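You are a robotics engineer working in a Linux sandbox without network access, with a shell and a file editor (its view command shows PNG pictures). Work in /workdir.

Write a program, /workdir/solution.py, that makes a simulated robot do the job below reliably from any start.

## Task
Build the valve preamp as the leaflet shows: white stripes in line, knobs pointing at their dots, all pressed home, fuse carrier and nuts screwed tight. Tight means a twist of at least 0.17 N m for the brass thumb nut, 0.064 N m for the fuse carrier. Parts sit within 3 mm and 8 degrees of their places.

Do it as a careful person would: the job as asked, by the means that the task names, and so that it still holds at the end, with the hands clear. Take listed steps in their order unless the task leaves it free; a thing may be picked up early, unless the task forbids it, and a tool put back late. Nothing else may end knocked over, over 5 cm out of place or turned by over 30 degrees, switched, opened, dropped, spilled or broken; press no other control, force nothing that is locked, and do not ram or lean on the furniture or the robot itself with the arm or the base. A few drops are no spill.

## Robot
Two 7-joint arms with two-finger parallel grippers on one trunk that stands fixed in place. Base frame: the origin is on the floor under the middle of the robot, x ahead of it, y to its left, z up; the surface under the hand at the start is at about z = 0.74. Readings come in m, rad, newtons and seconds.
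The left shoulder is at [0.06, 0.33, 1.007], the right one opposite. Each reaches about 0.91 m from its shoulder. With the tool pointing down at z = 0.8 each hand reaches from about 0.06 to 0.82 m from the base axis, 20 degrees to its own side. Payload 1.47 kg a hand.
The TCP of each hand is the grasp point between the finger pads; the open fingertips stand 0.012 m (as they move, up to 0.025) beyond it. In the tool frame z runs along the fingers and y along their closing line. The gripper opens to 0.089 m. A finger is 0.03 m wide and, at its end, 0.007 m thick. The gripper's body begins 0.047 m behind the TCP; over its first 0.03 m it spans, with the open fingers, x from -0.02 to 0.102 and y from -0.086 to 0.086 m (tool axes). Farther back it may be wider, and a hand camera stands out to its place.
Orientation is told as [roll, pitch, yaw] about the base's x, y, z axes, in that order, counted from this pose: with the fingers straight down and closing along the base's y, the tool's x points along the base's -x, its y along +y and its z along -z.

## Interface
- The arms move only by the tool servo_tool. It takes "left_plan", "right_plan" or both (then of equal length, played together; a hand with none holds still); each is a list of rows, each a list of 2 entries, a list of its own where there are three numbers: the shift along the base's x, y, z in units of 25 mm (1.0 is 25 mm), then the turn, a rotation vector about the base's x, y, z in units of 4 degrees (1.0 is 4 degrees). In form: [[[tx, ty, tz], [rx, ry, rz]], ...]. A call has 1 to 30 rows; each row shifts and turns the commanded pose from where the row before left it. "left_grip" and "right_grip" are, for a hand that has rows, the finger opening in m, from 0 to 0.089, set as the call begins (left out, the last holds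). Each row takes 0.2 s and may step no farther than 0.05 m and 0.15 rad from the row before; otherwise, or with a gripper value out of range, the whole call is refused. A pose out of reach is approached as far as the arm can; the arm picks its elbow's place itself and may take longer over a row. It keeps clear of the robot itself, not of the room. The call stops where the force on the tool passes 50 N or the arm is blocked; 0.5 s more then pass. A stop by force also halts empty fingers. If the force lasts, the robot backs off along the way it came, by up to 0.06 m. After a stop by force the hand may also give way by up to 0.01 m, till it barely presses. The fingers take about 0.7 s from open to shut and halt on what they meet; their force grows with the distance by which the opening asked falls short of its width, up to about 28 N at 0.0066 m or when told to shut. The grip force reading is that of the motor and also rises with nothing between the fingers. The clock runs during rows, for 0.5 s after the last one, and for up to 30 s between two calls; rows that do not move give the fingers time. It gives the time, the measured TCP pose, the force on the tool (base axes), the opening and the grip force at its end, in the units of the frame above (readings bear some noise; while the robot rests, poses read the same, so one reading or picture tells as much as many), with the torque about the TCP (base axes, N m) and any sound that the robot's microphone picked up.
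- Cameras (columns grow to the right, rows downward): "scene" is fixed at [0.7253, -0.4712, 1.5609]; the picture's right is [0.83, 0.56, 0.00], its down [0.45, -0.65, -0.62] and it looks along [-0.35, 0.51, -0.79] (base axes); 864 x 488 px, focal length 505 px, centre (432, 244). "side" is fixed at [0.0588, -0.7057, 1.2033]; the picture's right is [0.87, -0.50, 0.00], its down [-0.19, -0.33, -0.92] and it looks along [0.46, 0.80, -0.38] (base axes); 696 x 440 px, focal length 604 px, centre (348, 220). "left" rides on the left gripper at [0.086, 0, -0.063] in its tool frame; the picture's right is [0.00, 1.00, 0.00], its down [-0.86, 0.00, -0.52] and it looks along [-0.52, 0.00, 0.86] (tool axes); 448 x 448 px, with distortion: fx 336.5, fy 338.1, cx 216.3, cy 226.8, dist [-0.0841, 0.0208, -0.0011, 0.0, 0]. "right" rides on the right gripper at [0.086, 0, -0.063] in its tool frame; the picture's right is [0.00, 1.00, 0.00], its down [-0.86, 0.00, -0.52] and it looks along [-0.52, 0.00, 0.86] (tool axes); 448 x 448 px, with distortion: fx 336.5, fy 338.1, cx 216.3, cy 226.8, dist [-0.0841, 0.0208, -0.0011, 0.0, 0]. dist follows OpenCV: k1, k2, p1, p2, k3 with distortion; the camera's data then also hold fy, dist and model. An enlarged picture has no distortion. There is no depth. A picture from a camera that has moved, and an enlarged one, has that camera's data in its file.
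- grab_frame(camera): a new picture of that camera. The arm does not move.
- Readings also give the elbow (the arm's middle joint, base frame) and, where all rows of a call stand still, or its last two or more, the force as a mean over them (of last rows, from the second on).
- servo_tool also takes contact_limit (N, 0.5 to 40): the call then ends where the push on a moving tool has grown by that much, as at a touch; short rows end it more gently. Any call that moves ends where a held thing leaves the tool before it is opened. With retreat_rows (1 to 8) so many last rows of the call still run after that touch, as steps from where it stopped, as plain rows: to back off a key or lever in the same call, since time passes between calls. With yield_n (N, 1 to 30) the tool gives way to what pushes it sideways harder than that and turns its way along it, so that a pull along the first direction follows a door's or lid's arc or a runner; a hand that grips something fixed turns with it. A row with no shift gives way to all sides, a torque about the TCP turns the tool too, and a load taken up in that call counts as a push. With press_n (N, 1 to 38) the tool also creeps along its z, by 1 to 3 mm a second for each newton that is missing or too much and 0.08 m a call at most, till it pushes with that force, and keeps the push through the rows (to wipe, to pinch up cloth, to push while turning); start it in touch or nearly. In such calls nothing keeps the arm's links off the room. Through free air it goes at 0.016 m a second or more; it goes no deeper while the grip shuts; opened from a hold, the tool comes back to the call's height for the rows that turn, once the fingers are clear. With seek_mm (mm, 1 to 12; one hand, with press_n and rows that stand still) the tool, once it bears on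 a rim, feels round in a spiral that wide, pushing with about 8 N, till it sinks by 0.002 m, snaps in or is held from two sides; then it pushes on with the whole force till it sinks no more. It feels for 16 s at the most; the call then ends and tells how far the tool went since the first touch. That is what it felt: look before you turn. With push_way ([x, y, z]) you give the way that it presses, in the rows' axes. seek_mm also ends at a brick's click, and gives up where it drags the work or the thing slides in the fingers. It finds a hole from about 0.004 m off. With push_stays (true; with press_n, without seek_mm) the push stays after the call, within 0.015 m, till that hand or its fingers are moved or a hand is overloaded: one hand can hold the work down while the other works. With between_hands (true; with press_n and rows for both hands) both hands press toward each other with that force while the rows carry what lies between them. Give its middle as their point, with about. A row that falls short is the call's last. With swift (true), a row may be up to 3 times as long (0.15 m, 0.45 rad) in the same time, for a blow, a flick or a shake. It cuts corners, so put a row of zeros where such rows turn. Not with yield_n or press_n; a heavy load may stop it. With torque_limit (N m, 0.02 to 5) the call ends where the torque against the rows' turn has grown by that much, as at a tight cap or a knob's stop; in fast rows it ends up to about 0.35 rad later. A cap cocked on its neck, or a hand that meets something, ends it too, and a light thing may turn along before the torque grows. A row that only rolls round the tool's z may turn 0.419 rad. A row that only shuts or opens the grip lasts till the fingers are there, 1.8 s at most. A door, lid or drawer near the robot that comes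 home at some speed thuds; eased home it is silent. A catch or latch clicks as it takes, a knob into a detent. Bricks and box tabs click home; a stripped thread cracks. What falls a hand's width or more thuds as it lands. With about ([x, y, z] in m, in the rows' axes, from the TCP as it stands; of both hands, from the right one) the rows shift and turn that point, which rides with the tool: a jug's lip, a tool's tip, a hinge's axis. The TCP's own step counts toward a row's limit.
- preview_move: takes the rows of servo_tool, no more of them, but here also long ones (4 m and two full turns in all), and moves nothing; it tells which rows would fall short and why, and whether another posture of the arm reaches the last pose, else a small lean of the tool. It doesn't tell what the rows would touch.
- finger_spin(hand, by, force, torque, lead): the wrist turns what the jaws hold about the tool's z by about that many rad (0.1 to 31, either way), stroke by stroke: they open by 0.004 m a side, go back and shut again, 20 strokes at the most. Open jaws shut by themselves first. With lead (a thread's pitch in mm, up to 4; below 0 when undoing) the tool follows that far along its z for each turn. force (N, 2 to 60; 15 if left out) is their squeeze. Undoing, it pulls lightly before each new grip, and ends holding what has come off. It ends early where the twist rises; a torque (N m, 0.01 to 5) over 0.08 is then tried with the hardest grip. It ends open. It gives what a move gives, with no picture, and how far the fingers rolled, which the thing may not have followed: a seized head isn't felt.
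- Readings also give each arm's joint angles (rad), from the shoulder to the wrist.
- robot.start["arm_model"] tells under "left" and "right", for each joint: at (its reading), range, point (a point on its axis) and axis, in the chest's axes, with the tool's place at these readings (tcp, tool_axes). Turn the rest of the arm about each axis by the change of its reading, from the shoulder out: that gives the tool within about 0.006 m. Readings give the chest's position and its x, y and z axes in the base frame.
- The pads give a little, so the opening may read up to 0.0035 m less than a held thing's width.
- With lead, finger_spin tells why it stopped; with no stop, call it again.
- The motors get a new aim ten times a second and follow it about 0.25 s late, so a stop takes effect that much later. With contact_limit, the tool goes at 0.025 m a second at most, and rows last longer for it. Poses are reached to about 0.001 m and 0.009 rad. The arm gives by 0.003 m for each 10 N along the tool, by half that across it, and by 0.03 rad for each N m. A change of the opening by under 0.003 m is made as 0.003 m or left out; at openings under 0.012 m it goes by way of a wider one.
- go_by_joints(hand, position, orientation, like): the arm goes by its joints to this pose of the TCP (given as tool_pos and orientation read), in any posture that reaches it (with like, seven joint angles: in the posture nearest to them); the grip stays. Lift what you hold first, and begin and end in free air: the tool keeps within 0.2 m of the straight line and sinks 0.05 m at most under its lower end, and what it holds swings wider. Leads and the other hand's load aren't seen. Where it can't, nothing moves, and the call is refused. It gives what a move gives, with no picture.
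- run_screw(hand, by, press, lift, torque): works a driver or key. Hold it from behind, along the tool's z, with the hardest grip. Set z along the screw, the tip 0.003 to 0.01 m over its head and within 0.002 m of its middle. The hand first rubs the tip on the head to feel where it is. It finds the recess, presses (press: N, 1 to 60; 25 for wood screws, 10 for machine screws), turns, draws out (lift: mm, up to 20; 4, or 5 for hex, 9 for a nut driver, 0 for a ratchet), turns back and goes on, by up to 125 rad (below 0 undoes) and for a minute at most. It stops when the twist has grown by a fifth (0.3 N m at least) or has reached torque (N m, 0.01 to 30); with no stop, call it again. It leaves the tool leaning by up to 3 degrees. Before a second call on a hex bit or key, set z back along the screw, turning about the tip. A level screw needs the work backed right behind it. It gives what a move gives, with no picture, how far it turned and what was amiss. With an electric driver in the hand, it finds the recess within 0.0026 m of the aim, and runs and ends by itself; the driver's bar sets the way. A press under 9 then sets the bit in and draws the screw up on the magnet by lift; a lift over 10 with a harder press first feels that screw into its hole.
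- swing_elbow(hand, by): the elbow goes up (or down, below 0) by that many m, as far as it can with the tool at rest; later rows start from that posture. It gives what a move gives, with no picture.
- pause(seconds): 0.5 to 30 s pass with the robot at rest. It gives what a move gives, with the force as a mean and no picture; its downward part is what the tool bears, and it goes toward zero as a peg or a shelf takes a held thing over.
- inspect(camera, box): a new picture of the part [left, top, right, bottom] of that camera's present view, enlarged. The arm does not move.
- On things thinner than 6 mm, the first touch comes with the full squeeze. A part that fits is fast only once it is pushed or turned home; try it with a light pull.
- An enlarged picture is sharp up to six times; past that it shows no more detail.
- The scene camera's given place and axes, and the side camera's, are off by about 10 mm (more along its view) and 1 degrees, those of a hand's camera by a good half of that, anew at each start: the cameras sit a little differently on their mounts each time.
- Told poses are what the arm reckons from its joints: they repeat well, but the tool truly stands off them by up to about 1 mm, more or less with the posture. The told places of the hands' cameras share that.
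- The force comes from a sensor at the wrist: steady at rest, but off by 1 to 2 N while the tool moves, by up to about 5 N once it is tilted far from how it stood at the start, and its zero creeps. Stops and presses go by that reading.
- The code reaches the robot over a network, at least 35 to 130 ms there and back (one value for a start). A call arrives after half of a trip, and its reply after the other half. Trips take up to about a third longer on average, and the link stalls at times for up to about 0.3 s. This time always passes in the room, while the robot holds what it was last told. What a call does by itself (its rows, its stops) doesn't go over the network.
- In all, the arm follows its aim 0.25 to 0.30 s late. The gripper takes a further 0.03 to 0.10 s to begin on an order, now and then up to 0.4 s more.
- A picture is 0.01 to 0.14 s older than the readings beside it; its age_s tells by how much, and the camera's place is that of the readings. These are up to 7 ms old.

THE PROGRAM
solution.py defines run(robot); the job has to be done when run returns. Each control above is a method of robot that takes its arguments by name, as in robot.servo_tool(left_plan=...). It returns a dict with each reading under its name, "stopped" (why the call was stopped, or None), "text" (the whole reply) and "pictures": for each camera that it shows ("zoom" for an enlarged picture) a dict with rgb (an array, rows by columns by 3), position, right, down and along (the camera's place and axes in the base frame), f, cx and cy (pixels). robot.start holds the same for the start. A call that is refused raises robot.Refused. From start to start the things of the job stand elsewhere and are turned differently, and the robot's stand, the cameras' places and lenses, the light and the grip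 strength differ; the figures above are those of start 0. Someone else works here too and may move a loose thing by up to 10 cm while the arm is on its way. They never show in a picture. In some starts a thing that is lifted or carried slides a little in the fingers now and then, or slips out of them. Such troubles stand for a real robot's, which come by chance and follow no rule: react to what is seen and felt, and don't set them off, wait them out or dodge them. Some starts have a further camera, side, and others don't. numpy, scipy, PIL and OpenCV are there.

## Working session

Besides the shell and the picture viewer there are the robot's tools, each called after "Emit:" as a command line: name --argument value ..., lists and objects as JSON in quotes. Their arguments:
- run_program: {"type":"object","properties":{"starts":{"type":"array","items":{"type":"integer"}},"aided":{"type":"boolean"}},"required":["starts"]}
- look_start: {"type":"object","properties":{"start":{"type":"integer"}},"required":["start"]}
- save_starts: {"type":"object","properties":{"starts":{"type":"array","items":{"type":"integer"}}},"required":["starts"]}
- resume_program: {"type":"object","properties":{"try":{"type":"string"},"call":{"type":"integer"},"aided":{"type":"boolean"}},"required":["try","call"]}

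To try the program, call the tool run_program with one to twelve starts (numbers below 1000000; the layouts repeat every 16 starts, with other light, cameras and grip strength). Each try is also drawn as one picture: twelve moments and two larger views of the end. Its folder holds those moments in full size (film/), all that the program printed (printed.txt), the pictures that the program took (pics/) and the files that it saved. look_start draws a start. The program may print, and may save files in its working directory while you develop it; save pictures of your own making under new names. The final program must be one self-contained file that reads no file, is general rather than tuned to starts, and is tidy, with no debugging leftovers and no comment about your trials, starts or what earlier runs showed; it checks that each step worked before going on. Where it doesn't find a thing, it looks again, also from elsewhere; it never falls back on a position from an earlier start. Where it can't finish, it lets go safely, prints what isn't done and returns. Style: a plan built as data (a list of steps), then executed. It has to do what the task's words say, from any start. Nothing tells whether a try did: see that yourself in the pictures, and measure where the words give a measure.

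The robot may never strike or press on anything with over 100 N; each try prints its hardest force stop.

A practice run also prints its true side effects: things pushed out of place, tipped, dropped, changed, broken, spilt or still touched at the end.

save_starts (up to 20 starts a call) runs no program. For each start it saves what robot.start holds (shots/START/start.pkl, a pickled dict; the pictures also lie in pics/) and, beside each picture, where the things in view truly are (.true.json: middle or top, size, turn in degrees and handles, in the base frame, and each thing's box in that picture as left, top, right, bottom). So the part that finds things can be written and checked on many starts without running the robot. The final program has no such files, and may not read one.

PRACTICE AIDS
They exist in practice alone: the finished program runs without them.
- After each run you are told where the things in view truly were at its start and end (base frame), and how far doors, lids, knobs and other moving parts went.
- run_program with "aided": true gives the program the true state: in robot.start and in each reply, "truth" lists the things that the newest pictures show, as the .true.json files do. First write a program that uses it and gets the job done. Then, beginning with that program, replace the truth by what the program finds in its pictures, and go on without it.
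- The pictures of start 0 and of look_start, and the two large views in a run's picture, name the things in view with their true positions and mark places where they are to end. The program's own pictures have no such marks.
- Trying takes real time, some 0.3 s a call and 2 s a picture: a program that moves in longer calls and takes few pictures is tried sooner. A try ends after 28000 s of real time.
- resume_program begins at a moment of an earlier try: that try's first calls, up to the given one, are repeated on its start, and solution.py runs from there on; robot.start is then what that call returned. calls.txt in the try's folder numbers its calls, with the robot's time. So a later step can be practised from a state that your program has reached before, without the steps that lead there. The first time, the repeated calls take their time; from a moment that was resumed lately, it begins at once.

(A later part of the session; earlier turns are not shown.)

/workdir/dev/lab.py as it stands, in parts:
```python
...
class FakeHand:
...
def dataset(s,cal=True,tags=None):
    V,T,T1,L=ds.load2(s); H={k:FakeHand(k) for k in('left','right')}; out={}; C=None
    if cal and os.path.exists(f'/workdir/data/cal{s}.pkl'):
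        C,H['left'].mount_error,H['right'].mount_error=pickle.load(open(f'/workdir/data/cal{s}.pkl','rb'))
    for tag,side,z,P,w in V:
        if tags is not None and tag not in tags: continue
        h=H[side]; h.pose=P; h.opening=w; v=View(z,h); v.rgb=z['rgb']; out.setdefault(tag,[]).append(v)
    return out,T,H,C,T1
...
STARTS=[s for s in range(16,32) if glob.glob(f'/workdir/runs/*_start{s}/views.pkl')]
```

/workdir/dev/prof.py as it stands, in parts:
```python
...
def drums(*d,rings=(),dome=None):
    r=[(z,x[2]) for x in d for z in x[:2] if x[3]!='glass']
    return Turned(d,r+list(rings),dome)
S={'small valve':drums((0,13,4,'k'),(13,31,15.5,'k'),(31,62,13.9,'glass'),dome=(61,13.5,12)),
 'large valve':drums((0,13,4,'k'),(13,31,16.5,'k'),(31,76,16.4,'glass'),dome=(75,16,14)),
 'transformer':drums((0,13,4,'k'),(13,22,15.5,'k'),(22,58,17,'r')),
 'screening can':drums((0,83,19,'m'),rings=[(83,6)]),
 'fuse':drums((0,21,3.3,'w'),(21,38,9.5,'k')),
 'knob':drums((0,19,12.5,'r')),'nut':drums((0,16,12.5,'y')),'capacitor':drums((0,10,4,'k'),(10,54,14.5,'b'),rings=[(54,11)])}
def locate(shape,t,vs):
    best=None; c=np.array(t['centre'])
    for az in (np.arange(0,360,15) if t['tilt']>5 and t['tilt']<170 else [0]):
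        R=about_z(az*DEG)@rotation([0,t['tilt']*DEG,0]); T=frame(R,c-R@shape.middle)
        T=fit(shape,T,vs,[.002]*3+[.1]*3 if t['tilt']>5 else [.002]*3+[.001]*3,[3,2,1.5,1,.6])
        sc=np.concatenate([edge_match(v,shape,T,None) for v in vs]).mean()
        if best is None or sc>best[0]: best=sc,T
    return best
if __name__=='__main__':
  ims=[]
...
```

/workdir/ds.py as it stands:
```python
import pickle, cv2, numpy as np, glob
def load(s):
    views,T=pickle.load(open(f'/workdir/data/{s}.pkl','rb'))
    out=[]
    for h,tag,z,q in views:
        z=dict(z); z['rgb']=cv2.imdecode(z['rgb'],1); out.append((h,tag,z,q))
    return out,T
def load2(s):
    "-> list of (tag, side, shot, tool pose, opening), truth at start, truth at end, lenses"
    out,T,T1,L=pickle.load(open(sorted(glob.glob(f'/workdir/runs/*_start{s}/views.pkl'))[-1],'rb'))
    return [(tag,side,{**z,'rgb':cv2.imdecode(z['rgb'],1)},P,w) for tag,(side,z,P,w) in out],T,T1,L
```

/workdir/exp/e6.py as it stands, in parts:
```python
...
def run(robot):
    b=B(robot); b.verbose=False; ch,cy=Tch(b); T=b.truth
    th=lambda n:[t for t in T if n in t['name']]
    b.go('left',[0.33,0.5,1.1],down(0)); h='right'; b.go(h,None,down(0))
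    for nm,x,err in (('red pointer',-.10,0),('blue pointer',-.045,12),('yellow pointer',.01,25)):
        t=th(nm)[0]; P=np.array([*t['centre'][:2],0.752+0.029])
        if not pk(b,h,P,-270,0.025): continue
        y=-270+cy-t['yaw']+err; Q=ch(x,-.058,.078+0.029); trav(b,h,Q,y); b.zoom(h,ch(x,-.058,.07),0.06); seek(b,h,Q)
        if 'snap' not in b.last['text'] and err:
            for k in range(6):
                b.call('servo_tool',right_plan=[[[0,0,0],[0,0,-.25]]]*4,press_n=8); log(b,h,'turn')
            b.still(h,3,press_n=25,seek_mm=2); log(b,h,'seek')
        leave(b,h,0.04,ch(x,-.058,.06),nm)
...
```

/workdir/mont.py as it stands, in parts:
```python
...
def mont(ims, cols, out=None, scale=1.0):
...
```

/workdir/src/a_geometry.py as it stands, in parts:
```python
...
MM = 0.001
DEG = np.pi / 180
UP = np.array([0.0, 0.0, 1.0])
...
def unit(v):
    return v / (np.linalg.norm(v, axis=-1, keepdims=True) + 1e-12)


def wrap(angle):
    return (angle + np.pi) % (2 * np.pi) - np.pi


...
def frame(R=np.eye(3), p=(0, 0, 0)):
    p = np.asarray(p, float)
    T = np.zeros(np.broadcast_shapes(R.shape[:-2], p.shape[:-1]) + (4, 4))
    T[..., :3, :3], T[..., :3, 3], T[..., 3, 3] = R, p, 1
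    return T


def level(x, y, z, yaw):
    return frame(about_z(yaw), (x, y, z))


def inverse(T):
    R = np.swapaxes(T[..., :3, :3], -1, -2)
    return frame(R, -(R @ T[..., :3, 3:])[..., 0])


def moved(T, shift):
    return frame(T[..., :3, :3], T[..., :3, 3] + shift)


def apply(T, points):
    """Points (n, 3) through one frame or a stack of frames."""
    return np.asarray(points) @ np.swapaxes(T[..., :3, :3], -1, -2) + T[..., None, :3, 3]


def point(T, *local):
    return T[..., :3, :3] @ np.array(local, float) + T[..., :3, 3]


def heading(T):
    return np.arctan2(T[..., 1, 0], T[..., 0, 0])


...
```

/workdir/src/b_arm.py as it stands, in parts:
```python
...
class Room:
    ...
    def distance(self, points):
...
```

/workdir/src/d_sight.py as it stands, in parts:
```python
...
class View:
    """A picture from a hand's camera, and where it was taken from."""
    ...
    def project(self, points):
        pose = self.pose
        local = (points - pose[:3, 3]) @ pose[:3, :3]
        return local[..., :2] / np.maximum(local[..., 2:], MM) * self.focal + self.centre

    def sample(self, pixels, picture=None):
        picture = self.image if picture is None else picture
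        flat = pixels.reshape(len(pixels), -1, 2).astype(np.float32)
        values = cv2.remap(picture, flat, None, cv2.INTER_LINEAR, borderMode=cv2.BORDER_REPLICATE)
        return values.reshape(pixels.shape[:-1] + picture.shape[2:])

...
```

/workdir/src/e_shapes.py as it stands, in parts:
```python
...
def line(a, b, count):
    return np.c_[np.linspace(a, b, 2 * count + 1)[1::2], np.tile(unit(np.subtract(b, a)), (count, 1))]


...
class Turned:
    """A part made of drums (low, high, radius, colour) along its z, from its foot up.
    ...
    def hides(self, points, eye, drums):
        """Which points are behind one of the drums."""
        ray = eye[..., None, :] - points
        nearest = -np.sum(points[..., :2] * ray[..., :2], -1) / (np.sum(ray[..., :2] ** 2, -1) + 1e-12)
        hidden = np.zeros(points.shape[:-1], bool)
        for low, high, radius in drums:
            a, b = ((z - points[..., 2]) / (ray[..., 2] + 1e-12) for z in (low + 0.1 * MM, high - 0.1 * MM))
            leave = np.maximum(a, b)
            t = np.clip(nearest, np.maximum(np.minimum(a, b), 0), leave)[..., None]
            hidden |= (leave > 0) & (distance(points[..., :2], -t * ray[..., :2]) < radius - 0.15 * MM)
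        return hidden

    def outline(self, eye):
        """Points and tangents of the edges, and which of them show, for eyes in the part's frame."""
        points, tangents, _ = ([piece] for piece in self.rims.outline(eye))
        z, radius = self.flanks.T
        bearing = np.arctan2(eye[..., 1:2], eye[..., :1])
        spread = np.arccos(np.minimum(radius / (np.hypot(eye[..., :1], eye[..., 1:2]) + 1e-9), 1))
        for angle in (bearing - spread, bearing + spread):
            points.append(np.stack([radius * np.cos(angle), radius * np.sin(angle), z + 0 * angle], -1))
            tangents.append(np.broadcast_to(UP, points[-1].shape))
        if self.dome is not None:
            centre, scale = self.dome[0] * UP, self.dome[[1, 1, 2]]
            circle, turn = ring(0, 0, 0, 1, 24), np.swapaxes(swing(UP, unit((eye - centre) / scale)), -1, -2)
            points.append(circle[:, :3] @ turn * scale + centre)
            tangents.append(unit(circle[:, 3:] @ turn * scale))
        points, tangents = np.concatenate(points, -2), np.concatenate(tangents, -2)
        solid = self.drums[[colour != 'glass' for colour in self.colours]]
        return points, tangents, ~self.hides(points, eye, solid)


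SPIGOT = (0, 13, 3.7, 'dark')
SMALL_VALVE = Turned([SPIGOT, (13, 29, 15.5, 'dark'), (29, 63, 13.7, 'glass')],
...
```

View /workdir/v/a.png

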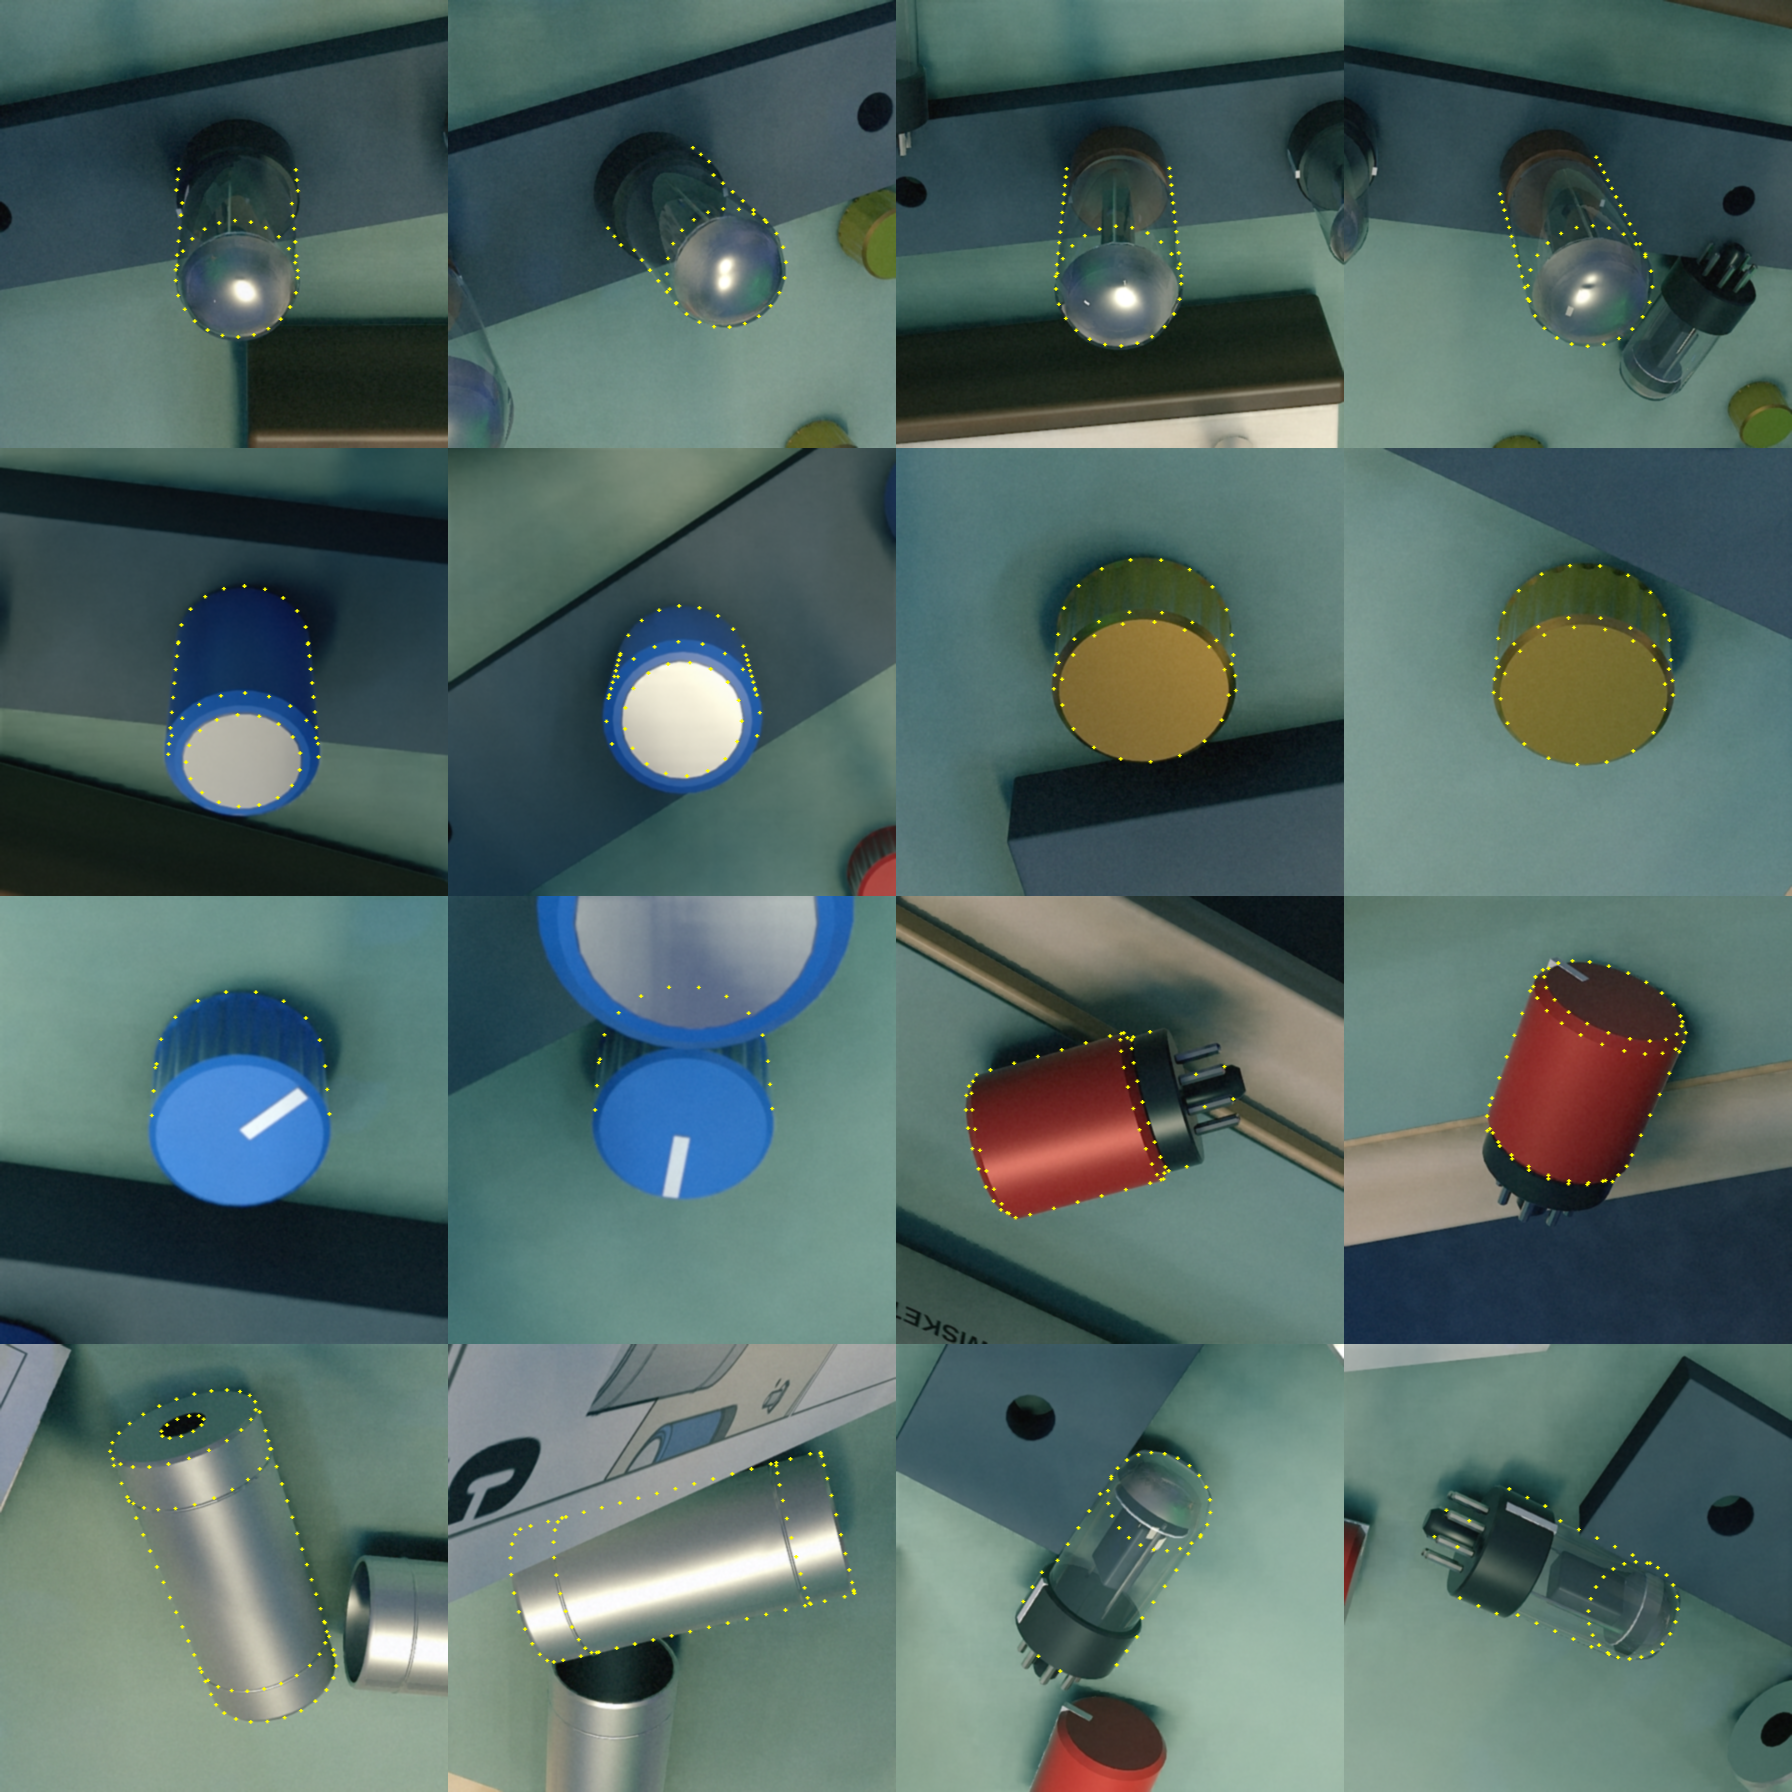

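```bash
cd /workdir/dev; cat > prof3.py <<'E'
from lab import *
from prof import locate
import matplotlib; matplotlib.use('Agg')
E
python3 -c "import matplotlib" ; cat > prof3.py <<'E'
from lab import *
from prof import locate
ims=[]
for name,sh,up,z0 in(('small valve',SMALL_VALVE,1,.755),('large valve',LARGE_VALVE,1,.755),('capacitor',CAPACITOR,1,.766),('nut',NUT,1,.752),('blue pointer',KNOBS['blue'],1,.752),('small valve',SMALL_VALVE,0,0),('screening',CAN,0,0),('transformer',TRANSFORMER,0,0),('fuse',FUSE,0,0)):
    zs=np.arange(-3,sh.length*1e3+4,.25); rs=np.arange(1,21,.25); acc=np.zeros((len(rs),len(zs))); n=0; dz=[]
    for s in (16,17,19,20,23,25,28):
        V,T,H,C,_=dataset(s,tags=range(16))
        for k,t in enumerate(T):
            if name not in t['name'] or (t['tilt']<3)!=up or len(V.get(k,[]))<3 or (not up and t['tilt']<80): continue
            sc,P=locate(sh,t,V[k])
            if up: dz.append(round((P[2,3]-z0)*1e3,1)); P=fit(sh,moved(P,(z0-P[2,3])*UP),V[k],[.002,.002,1e-5,1e-5,1e-5,1e-5],[1,.6])
            for v in V[k]:
                e=point(inverse(P),*v.eye); a=np.arctan2(e[1],e[0])+np.linspace(-1.2,1.2,13)
                Z,Rr,A=np.meshgrid(zs*MM,rs*MM,a); X=np.stack([Rr*np.cos(A),Rr*np.sin(A),Z],-1); Tn=np.stack([-np.sin(A),np.cos(A),0*A],-1)
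                u=v.project(apply(P,X.reshape(-1,3))); d=unit(v.project(apply(P,(X+1e-4*Tn).reshape(-1,3)))-u); u=u.reshape(len(rs),-1,2); d=d.reshape(u.shape); nn=d[...,::-1]*[-1,1]
                g=distance(v.sample(u+nn),v.sample(u-nn)); acc+=np.minimum(g,.08).reshape(Z.shape).mean(-1); n+=1
    print(name,up,n,dz); acc/=n
    im=cv2.applyColorMap(cv2.resize((acc/acc.max())**2*255,None,fx=2.5,fy=2.5).astype(np.uint8),cv2.COLORMAP_INFERNO)[::-1].copy()
    mx=(ndimage.maximum_filter(acc,(9,7))==acc)&(acc>.62*acc.max())
    print('   ',[(float(zs[j]),float(rs[i]),round(float(acc[i,j]/acc.max()),2)) for j,i in zip(*np.nonzero(mx.T))])
    for z in range(0,90,10): cv2.line(im,((z+3)*10,0),((z+3)*10,200),(120,160,0),1)
    for r in(5,10,15): cv2.line(im,(0,(21-r)*10),(1000,(21-r)*10),(120,160,0),1)
    cv2.putText(im,name,(5,20),0,.6,(255,255,255),1); ims.append(im)
mont(ims,2,'/workdir/v/a.png')
E
time python3 prof3.py
```

```text
small valve 1 18 [np.float64(0.6), np.float64(0.5), np.float64(0.4), np.float64(0.3), np.float64(0.2), np.float64(-0.1)]
    [(-0.75, 9.25, 0.75), (1.0, 10.0, 0.77), (5.75, 12.25, 0.78), (7.0, 12.75, 0.79), (13.0, 15.5, 0.92), (23.5, 13.25, 0.73), (28.5, 15.0, 0.88), (29.0, 13.5, 0.77), (30.25, 13.75, 0.76), (32.75, 16.0, 0.74), (33.0, 14.0, 0.69), (33.75, 16.0, 0.74), (36.5, 16.0, 0.72), (44.75, 1.25, 0.92), (56.5, 9.75, 0.72), (63.5, 13.0, 0.9), (68.0, 5.25, 1.0), (71.5, 1.0, 0.92)]
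large valve 1 21 [np.float64(1.7), np.float64(2.0), np.float64(1.4), np.float64(1.3), np.float64(2.3), np.float64(1.1), np.float64(1.7)]
    [(-0.5, 9.25, 0.66), (0.5, 1.0, 0.7), (12.5, 15.25, 0.89), (15.5, 9.0, 0.74), (19.25, 10.75, 0.75), (29.0, 15.75, 1.0), (32.75, 14.75, 0.73), (37.0, 16.25, 0.7), (57.25, 1.0, 0.83), (64.25, 6.0, 0.63), (65.25, 6.75, 0.62), (67.5, 8.25, 0.62), (71.5, 10.75, 0.67), (76.75, 1.0, 0.95), (79.25, 15.5, 0.8), (82.25, 6.5, 0.88), (84.75, 6.75, 0.86), (86.25, 1.0, 0.88)]
capacitor 1 42 [np.float64(0.1), np.float64(0.3), np.float64(-0.2), np.float64(-0.3), np.float64(-0.3), np.float64(-0.3), np.float64(-0.1), np.float64(-0.1), np.float64(0.0), np.float64(0.0), np.float64(-0.2), np.float64(-0.2), np.float64(0.4), np.float64(0.4)]
    [(12.0, 15.0, 0.8), (38.5, 1.0, 0.73), (50.5, 10.75, 0.73), (52.0, 15.0, 0.94), (53.75, 11.25, 1.0), (54.0, 13.0, 0.83), (57.25, 13.25, 0.79)]
nut 1 42 [np.float64(0.3), np.float64(0.3), np.float64(0.3), np.float64(0.6), np.float64(-0.0), np.float64(0.2), np.float64(0.7), np.float64(0.8), np.float64(0.5), np.float64(0.4), np.float64(0.2), np.float64(0.3), np.float64(0.1), np.float64(0.3)]
    [(-2.0, 1.0, 0.75), (0.75, 12.5, 1.0), (10.5, 10.0, 0.63), (15.75, 11.5, 0.98)]
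blue pointer 1 21 [np.float64(-0.4), np.float64(-0.6), np.float64(-0.6), np.float64(-0.5), np.float64(-0.5), np.float64(-1.0), np.float64(-0.5)]
    [(-1.25, 1.0, 0.71), (0.75, 12.5, 0.88), (13.5, 10.0, 0.66), (17.75, 12.5, 1.0)]
small valve 0 9 []
    [(-0.5, 3.25, 0.8), (2.75, 1.0, 0.77), (2.75, 8.25, 0.71), (3.75, 6.25, 0.7), (4.25, 3.75, 0.7), (5.5, 9.0, 0.65), (6.0, 6.0, 0.64), (6.5, 1.25, 0.64), (7.0, 10.25, 0.7), (8.75, 10.25, 0.7), (11.0, 12.75, 0.62), (12.5, 15.25, 0.81), (28.0, 15.75, 0.95), (29.0, 14.25, 0.96), (35.25, 4.0, 0.7), (55.5, 5.25, 0.66), (59.25, 10.75, 1.0), (60.5, 7.25, 0.76), (60.75, 15.0, 0.65), (63.0, 12.75, 0.75), (69.0, 11.0, 0.74), (70.0, 10.0, 0.73), (73.0, 6.0, 0.69), (73.5, 1.25, 0.88)]
screening 0 39 []
    [(0.0, 18.5, 1.0), (11.75, 18.75, 0.68), (69.5, 18.5, 0.66), (70.75, 18.5, 0.63), (82.0, 1.5, 0.71), (82.25, 3.25, 0.7), (82.25, 18.5, 0.89), (83.25, 17.5, 0.83)]
transformer 0 15 []
    [(0.0, 2.5, 0.86), (13.0, 15.0, 0.83), (20.75, 15.25, 1.0), (23.0, 17.0, 0.92), (57.0, 17.0, 0.87), (59.0, 15.0, 1.0)]
fuse 0 9 []
    [(0.0, 2.0, 0.98), (1.5, 2.75, 0.97), (5.5, 3.25, 1.0), (19.75, 3.5, 0.91), (20.75, 1.5, 1.0), (21.0, 3.25, 0.91), (21.0, 9.5, 0.96), (38.0, 6.5, 0.66), (38.0, 8.5, 0.92)]Traceback (most recent call last):
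  File "<string>", line 1, in <module>
    import matplotlib
ModuleNotFoundError: No module named 'matplotlib'

real	1m5.793s
user	1m23.189s
sys	0m0.800s
```

View /workdir/v/a.png

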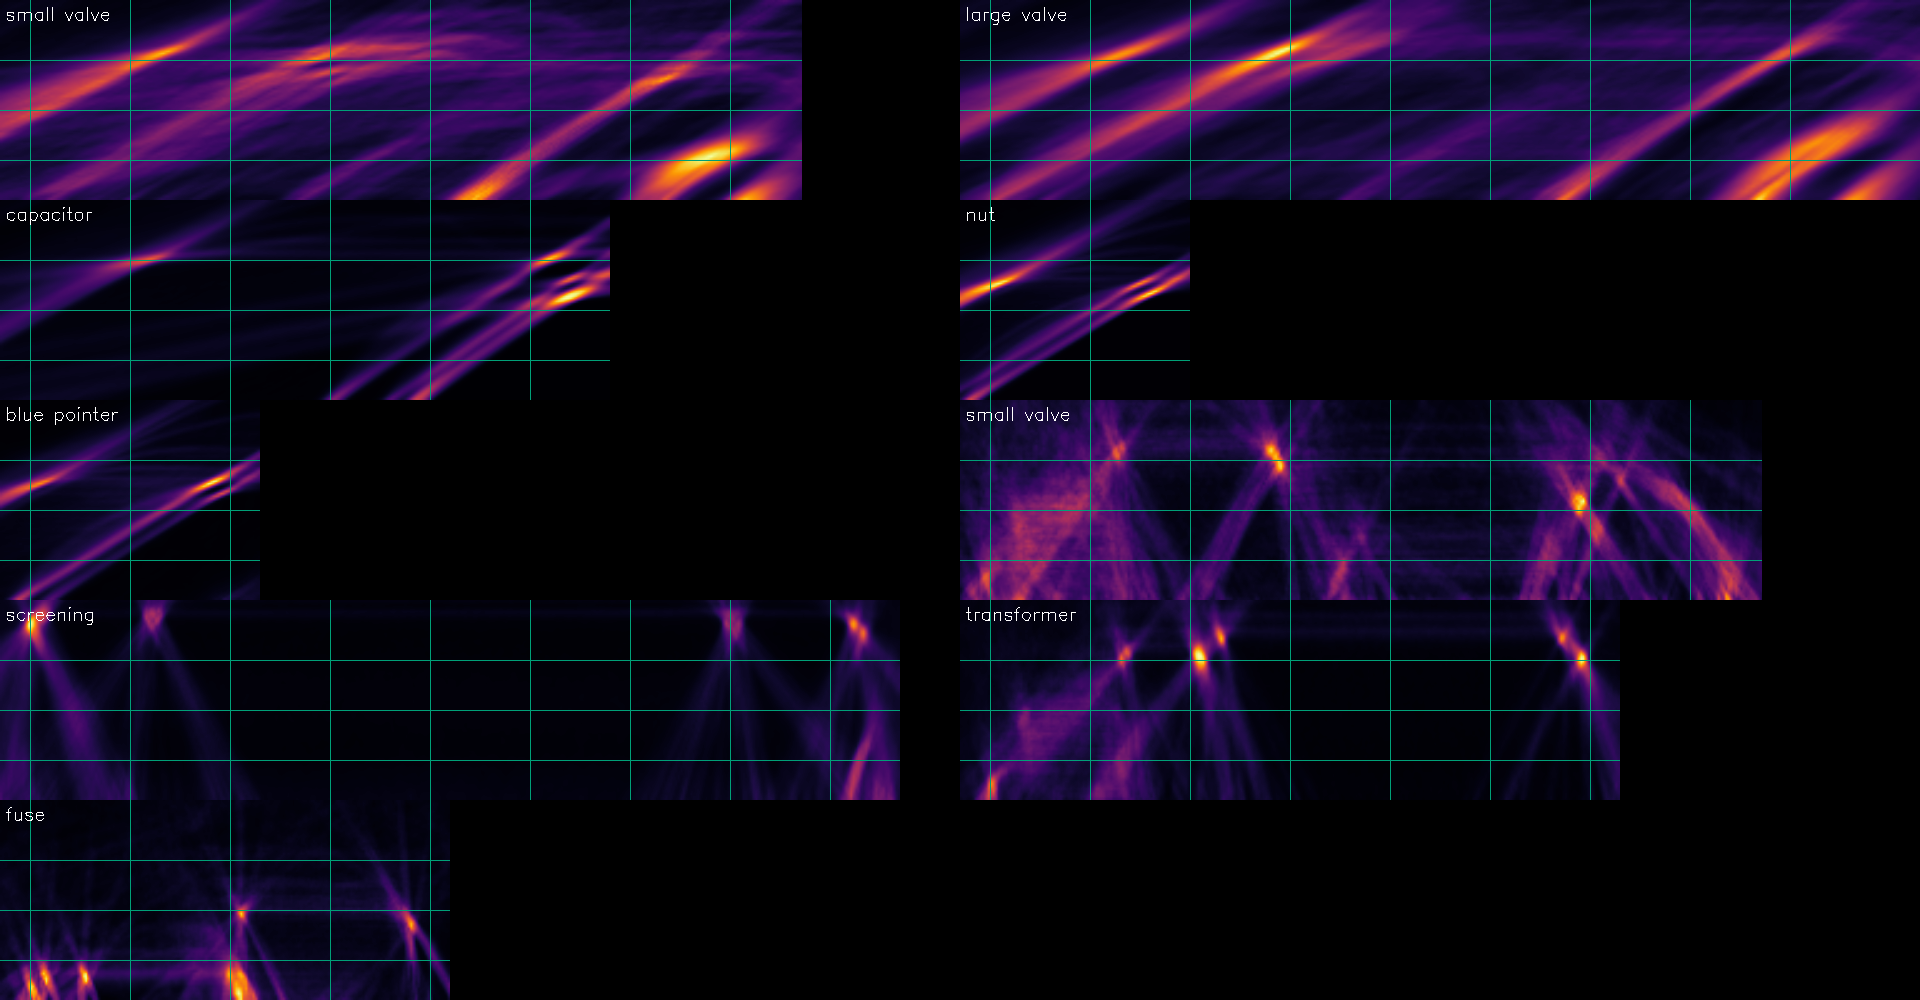

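```bash
cd /workdir; python3 - <<'E'
p='/workdir/src/e_shapes.py'; s=open(p).read()
s=s[:s.index("SPIGOT =")]+'''OCTAL_BASE = [(0, 13, 3.7, 'dark'), (13, 28.6, 15.5, 'dark')]
OCTAL_RINGS = [(0, 3.2), (13, 15.4), (28.6, 15.3)]
SMALL_VALVE = Turned(OCTAL_BASE + [(29, 63, 13.7, 'glass')], OCTAL_RINGS + [(59.7, 11), (63.5, 13)], (63, 13.6, 10.3))
LARGE_VALVE = Turned(OCTAL_BASE + [(32, 79, 16.4, 'glass')], OCTAL_RINGS + [(75.7, 13.5), (79.5, 15.6)], (79, 16.3, 10.3))
TRANSFORMER = Turned([OCTAL_BASE[0], (13, 21, 15.4, 'dark'), (23, 57, 17, 'red'), (57, 59, 15.1, 'red')],
                     [(0, 3.2), (13, 15.3), (21, 15.3), (23, 17), (57, 17), (59, 15.1)])
CAN = Turned([(0, 82.7, 18.8, 'metal')], [(0, 18.7), (12, 18.8), (70.3, 18.8), (82.7, 18.4), (83, 5.5), (0, 17.5)])
CAPACITOR = Turned([(0, 10, 4, 'dark'), (11.5, 52, 15, 'blue'), (52, 54, 11.2, 'white')], [(11.5, 14.8), (52, 15), (54, 11.2)])
FUSE = Turned([(0, 21, 3.2, 'white'), (21, 37.6, 9.5, 'dark')], [(0, 2.6), (5.5, 3.2), (21, 3.2), (21, 9.5), (37.6, 9)])
NUT = Turned([(0.6, 15, 12.5, 'yellow'), (15, 16, 11.5, 'yellow')], [(0.6, 12.5), (15, 12.5), (16, 11.5), (0, 3.2)])
KNOBS = {colour: Turned([(0.6, 17.8, 12.5, colour), (17.8, 18.8, 11.5, colour)], [(0.6, 12.5), (17.8, 12.5), (0, 3.4)])
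         for colour in ('red', 'blue', 'yellow')}
'''
s=s.replace("radius - 0.15 * MM)","radius - 0.45 * MM)")
s=s.replace('''        solid = self.drums[[colour != 'glass' for colour in self.colours]]
        return points, tangents, ~self.hides(points, eye, solid)''','''        seen = ~self.hides(points, eye, self.drums[[colour != 'glass' for colour in self.colours]])
        if self.dome is not None:
            seen[..., -24:] &= points[..., -24:, 2] > self.dome[0] - MM
        return points, tangents, seen''')
open(p,'w').write(s)
E
cd dev; cat > bench.py <<'E'
from lab import *
def ortho(vs,F,xr,yr,res):
    X,Y=np.meshgrid(np.arange(xr[0],xr[1],res),np.arange(yr[1],yr[0],-res)); P=apply(F,np.stack([X,Y,0*X],-1).reshape(-1,3)).reshape(X.shape+(3,)); acc=np.zeros(X.shape+(3,)); w=np.zeros(X.shape)+1e-6
    for v in vs:
        uv=v.project(P); m=v.sample(uv,v.clear)*1.; acc+=v.sample(uv)*m[...,None]; w+=m
    return acc/w[...,None]
A={}
for s in STARTS:
    V,T,H,C,_=dataset(s,tags=['survey']); g=T[1]; yaw=wrap(2*g['yaw']*DEG)/2
    G=level(*g['centre'][:2],0,yaw-np.pi/2)
    rel=lambda t:(point(inverse(G),*t['centre'])[:2]*1e3).round().astype(int).tolist()
    print(s,g['yaw'],'chassis',rel(T[0]),round(wrap(T[0]['yaw']*DEG-heading(G))/DEG),'large',rel(T[4]),'caps',rel(T[6]),rel(T[9]))
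E
python3 bench.py
```

```text
16 3.0 chassis [-351, 15] 169 large [-580, 30] caps [-140, -40] [-141, 30]
17 -3.0 chassis [-360, -2] 0 large [-580, 27] caps [-140, -40] [-141, 30]
18 2.0 chassis [-384, -2] 5 large [-580, 26] caps [-140, -41] [-140, 29]
19 3.0 chassis [-359, 3] 0 large [-579, 34] caps [-140, -39] [-140, 31]
20 0.0 chassis [-397, 7] -179 large [-580, 34] caps [-140, -39] [-140, 31]
21 1.0 chassis [-360, -3] 0 large [-581, 25] caps [-140, -42] [-141, 28]
22 4.0 chassis [-337, -44] 172 large [-580, 34] caps [-140, -39] [-140, 31]
23 0.0 chassis [-360, -3] 0 large [-580, 25] caps [-140, -41] [-140, 29]
24 -3.0 chassis [-360, 2] 0 large [-580, 34] caps [-140, -39] [-140, 31]
25 -1.0 chassis [-360, 3] 0 large [-580, 34] caps [-140, -39] [-141, 31]
26 6.0 chassis [-360, 1] 0 large [-580, 32] caps [-140, -40] [-140, 30]
27 4.0 chassis [-360, -2] 0 large [-580, 28] caps [-140, -40] [-140, 29]
28 0.0 chassis [-360, -3] 0 large [-580, 26] caps [-139, -41] [-140, 29]
```

```bash
cd /workdir/dev; cat > bench.py <<'E'
from lab import *
from prof import locate
def ortho(vs,F,xr,yr,res):
    X,Y=np.meshgrid(np.arange(xr[0],xr[1],res),np.arange(yr[1],yr[0],-res)); P=apply(F,np.stack([X,Y,0*X],-1).reshape(-1,3)).reshape(X.shape+(3,)); acc=np.zeros(X.shape+(3,)); w=np.zeros(X.shape)+1e-6
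    for v in vs:
        uv=v.project(P); m=v.sample(uv,v.clear)*1.; acc+=v.sample(uv)*m[...,None]; w+=m
    return acc/w[...,None]
def bench_of(T):
    a,b=np.array(T[4]['centre']),np.array(T[9]['centre']); yaw=np.arctan2(*(b-a)[1::-1]); B=level(*(a+b)[:2]/2,.752,yaw); return moved(B,-.03*B[:3,1])
def grid_on(im,xr,yr,res,step):
    im=np.ascontiguousarray((np.clip(im,0,1)*255).astype(np.uint8)[...,::-1])
    for x in np.arange(np.ceil(xr[0]/step)*step,xr[1],step):
        u=int(round((x-xr[0])/res)); cv2.line(im,(u,0),(u,12),(0,255,255)); cv2.putText(im,'%d'%round(x*1e3),(u-12,24),0,.35,(0,255,255))
    for y in np.arange(np.ceil(yr[0]/step)*step,yr[1],step):
        u=int(round((yr[1]-y)/res)); cv2.line(im,(0,u),(12,u),(0,255,255)); cv2.putText(im,'%d'%round(y*1e3),(14,u+4),0,.35,(0,255,255))
    return im
if __name__=='__main__':
  R=[(0,(-.5,.5),(-.25,.45),.001),(.016,(-.27,-.17),(-.2,.2),.0005),(.024,(.17,.27),(-.2,.2),.0005),(.018,(.31,.41),(-.2,.2),.0005)]; A=[0]*4
  for s in STARTS:
    if s==18: continue
    V,T,H,C,_=dataset(s,tags=['survey']); B=bench_of(T)
    for i,(z,xr,yr,res) in enumerate(R): A[i]=A[i]+ortho(V['survey'],moved(B,z*UP),xr,yr,res)/(len(STARTS)-1)
  ims=[grid_on(a*1.15,xr,yr,res,.05 if res>.0007 else .02) for a,(z,xr,yr,res) in zip(A,R)]
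  cv2.imwrite('/workdir/v/a.png',np.hstack([np.vstack([ims[0],np.zeros((100,1000,3),np.uint8)])[:800]]+[i[:800] for i in ims[1:]]))
E
python3 bench.py
```

```text
(no output)
```

View /workdir/v/a.png

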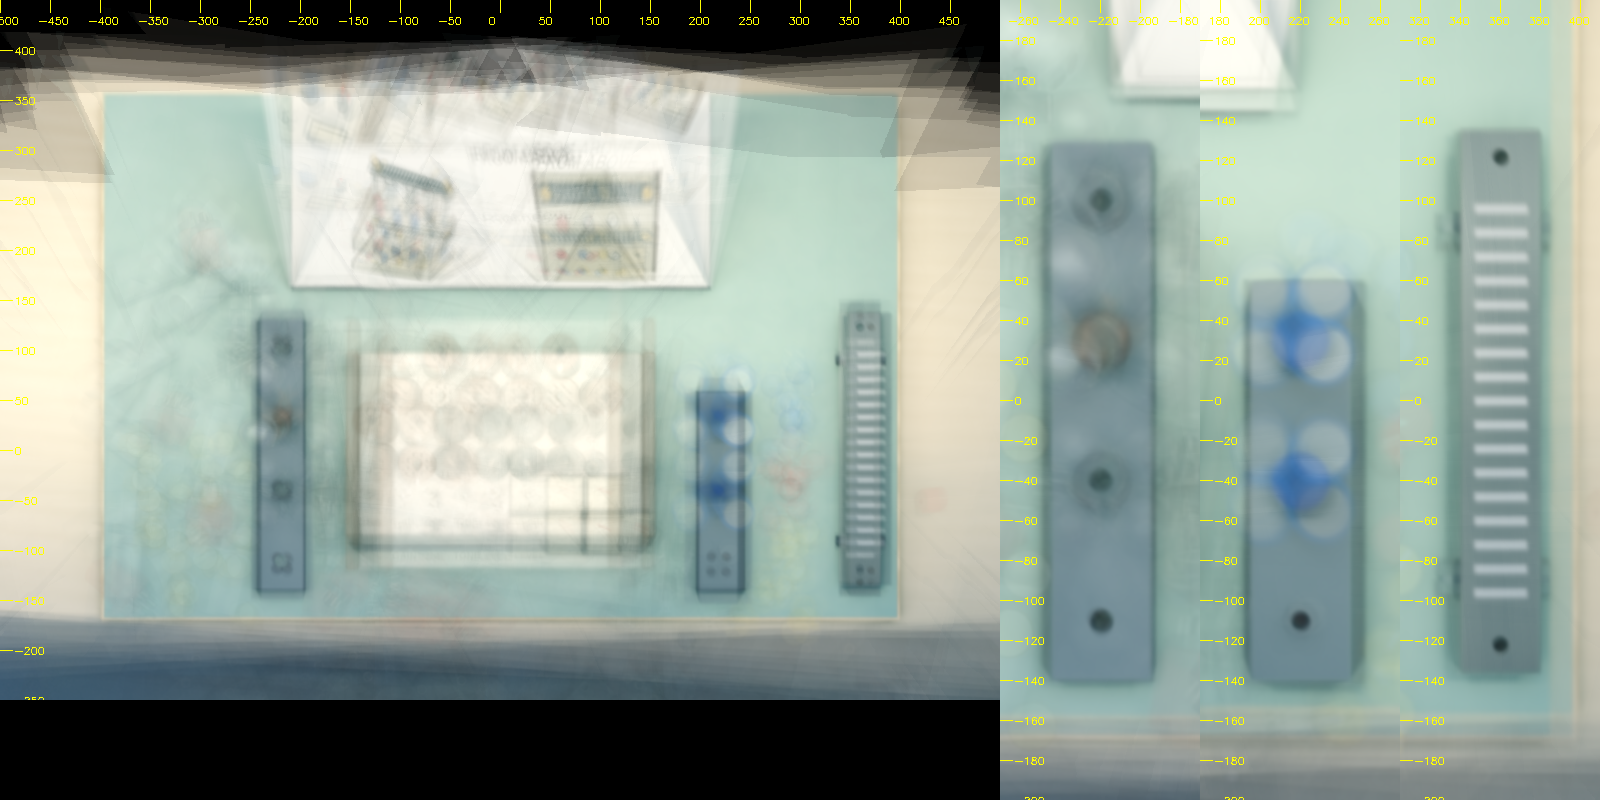

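```bash
cd /workdir/dev; ls ../shots/0 ../shots/0/pics; cat > leaf.py <<'E'
from lab import *
from bench import *
import json
A=0;n=0;A2=0;n2=0
xr,yr=(-.2,.45),(-.03,.4)
for s in range(32):
    st=pickle.load(open(f'/workdir/shots/{s}/start.pkl','rb')); T=json.load(open(glob.glob(f'/workdir/shots/{s}/pics/*scene*.true.json')[0]))
    T=T if isinstance(T,list) else T['things']
    g=[t for t in T if 'large' in t['name']]; c=[t for t in T if 'capacitor' in t['name']]
    if not g or len(c)<2: continue
    B=bench_of({4:g[0],9:max(c,key=lambda t:t['centre'][0])})
    F=B@frame(np.array([[0,0,1.],[1,0,0],[0,1,0]]),(.21,0,0))
    h=FakeHand('left'); h.pose=np.eye(4); h.opening=.08
    for cam in('scene','side'):
        if cam in st['pictures']:
            v=View(st['pictures'][cam],h); v.clear[:]=1; o=ortho([v],F,xr,yr,.001)
            if cam=='scene': A=A+o;n+=1
            else: A2=A2+o;n2+=1
ims=[grid_on(A/n,xr,yr,.001,.05),grid_on(A2/n2,xr,yr,.001,.05)]
# chassis: plane y=.058 through posts, and plane x=0 etc.
for F0,xr,yr in((frame(np.array([[1.,0,0],[0,0,-1],[0,1,0]]),(0,.058,0)),(.06,.18),(.04,.18)),(frame(np.array([[1.,0,0],[0,0,-1],[0,1,0]]),(0,-.058,0)),(-.11,.02),(.04,.08)),(frame(p=(0,0,.054)),(.06,.18),(-.11,.11))):
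    A=0;n=0
    for s in STARTS:
        V,T,H,C,_=dataset(s,tags=['cal','survey']); A=A+ortho(V['cal']+V['survey'],C@F0,xr,yr,.0003 if yr[0]>0 else .0005); n+=1
    ims.append(grid_on(A/n,xr,yr,.0003 if yr[0]>0 else .0005,.01 if yr[0]>0 else .02))
mont(ims,3,'/workdir/v/a.png')
E
python3 leaf.py
```

```text
../shots/0:
pics
start.pkl

../shots/0/pics:
000_left.json
000_left.png
000_left.true.json
000_right.json
000_right.png
000_right.true.json
000_scene.json
000_scene.png
000_scene.true.json
000_side.json
000_side.png
000_side.true.json
```

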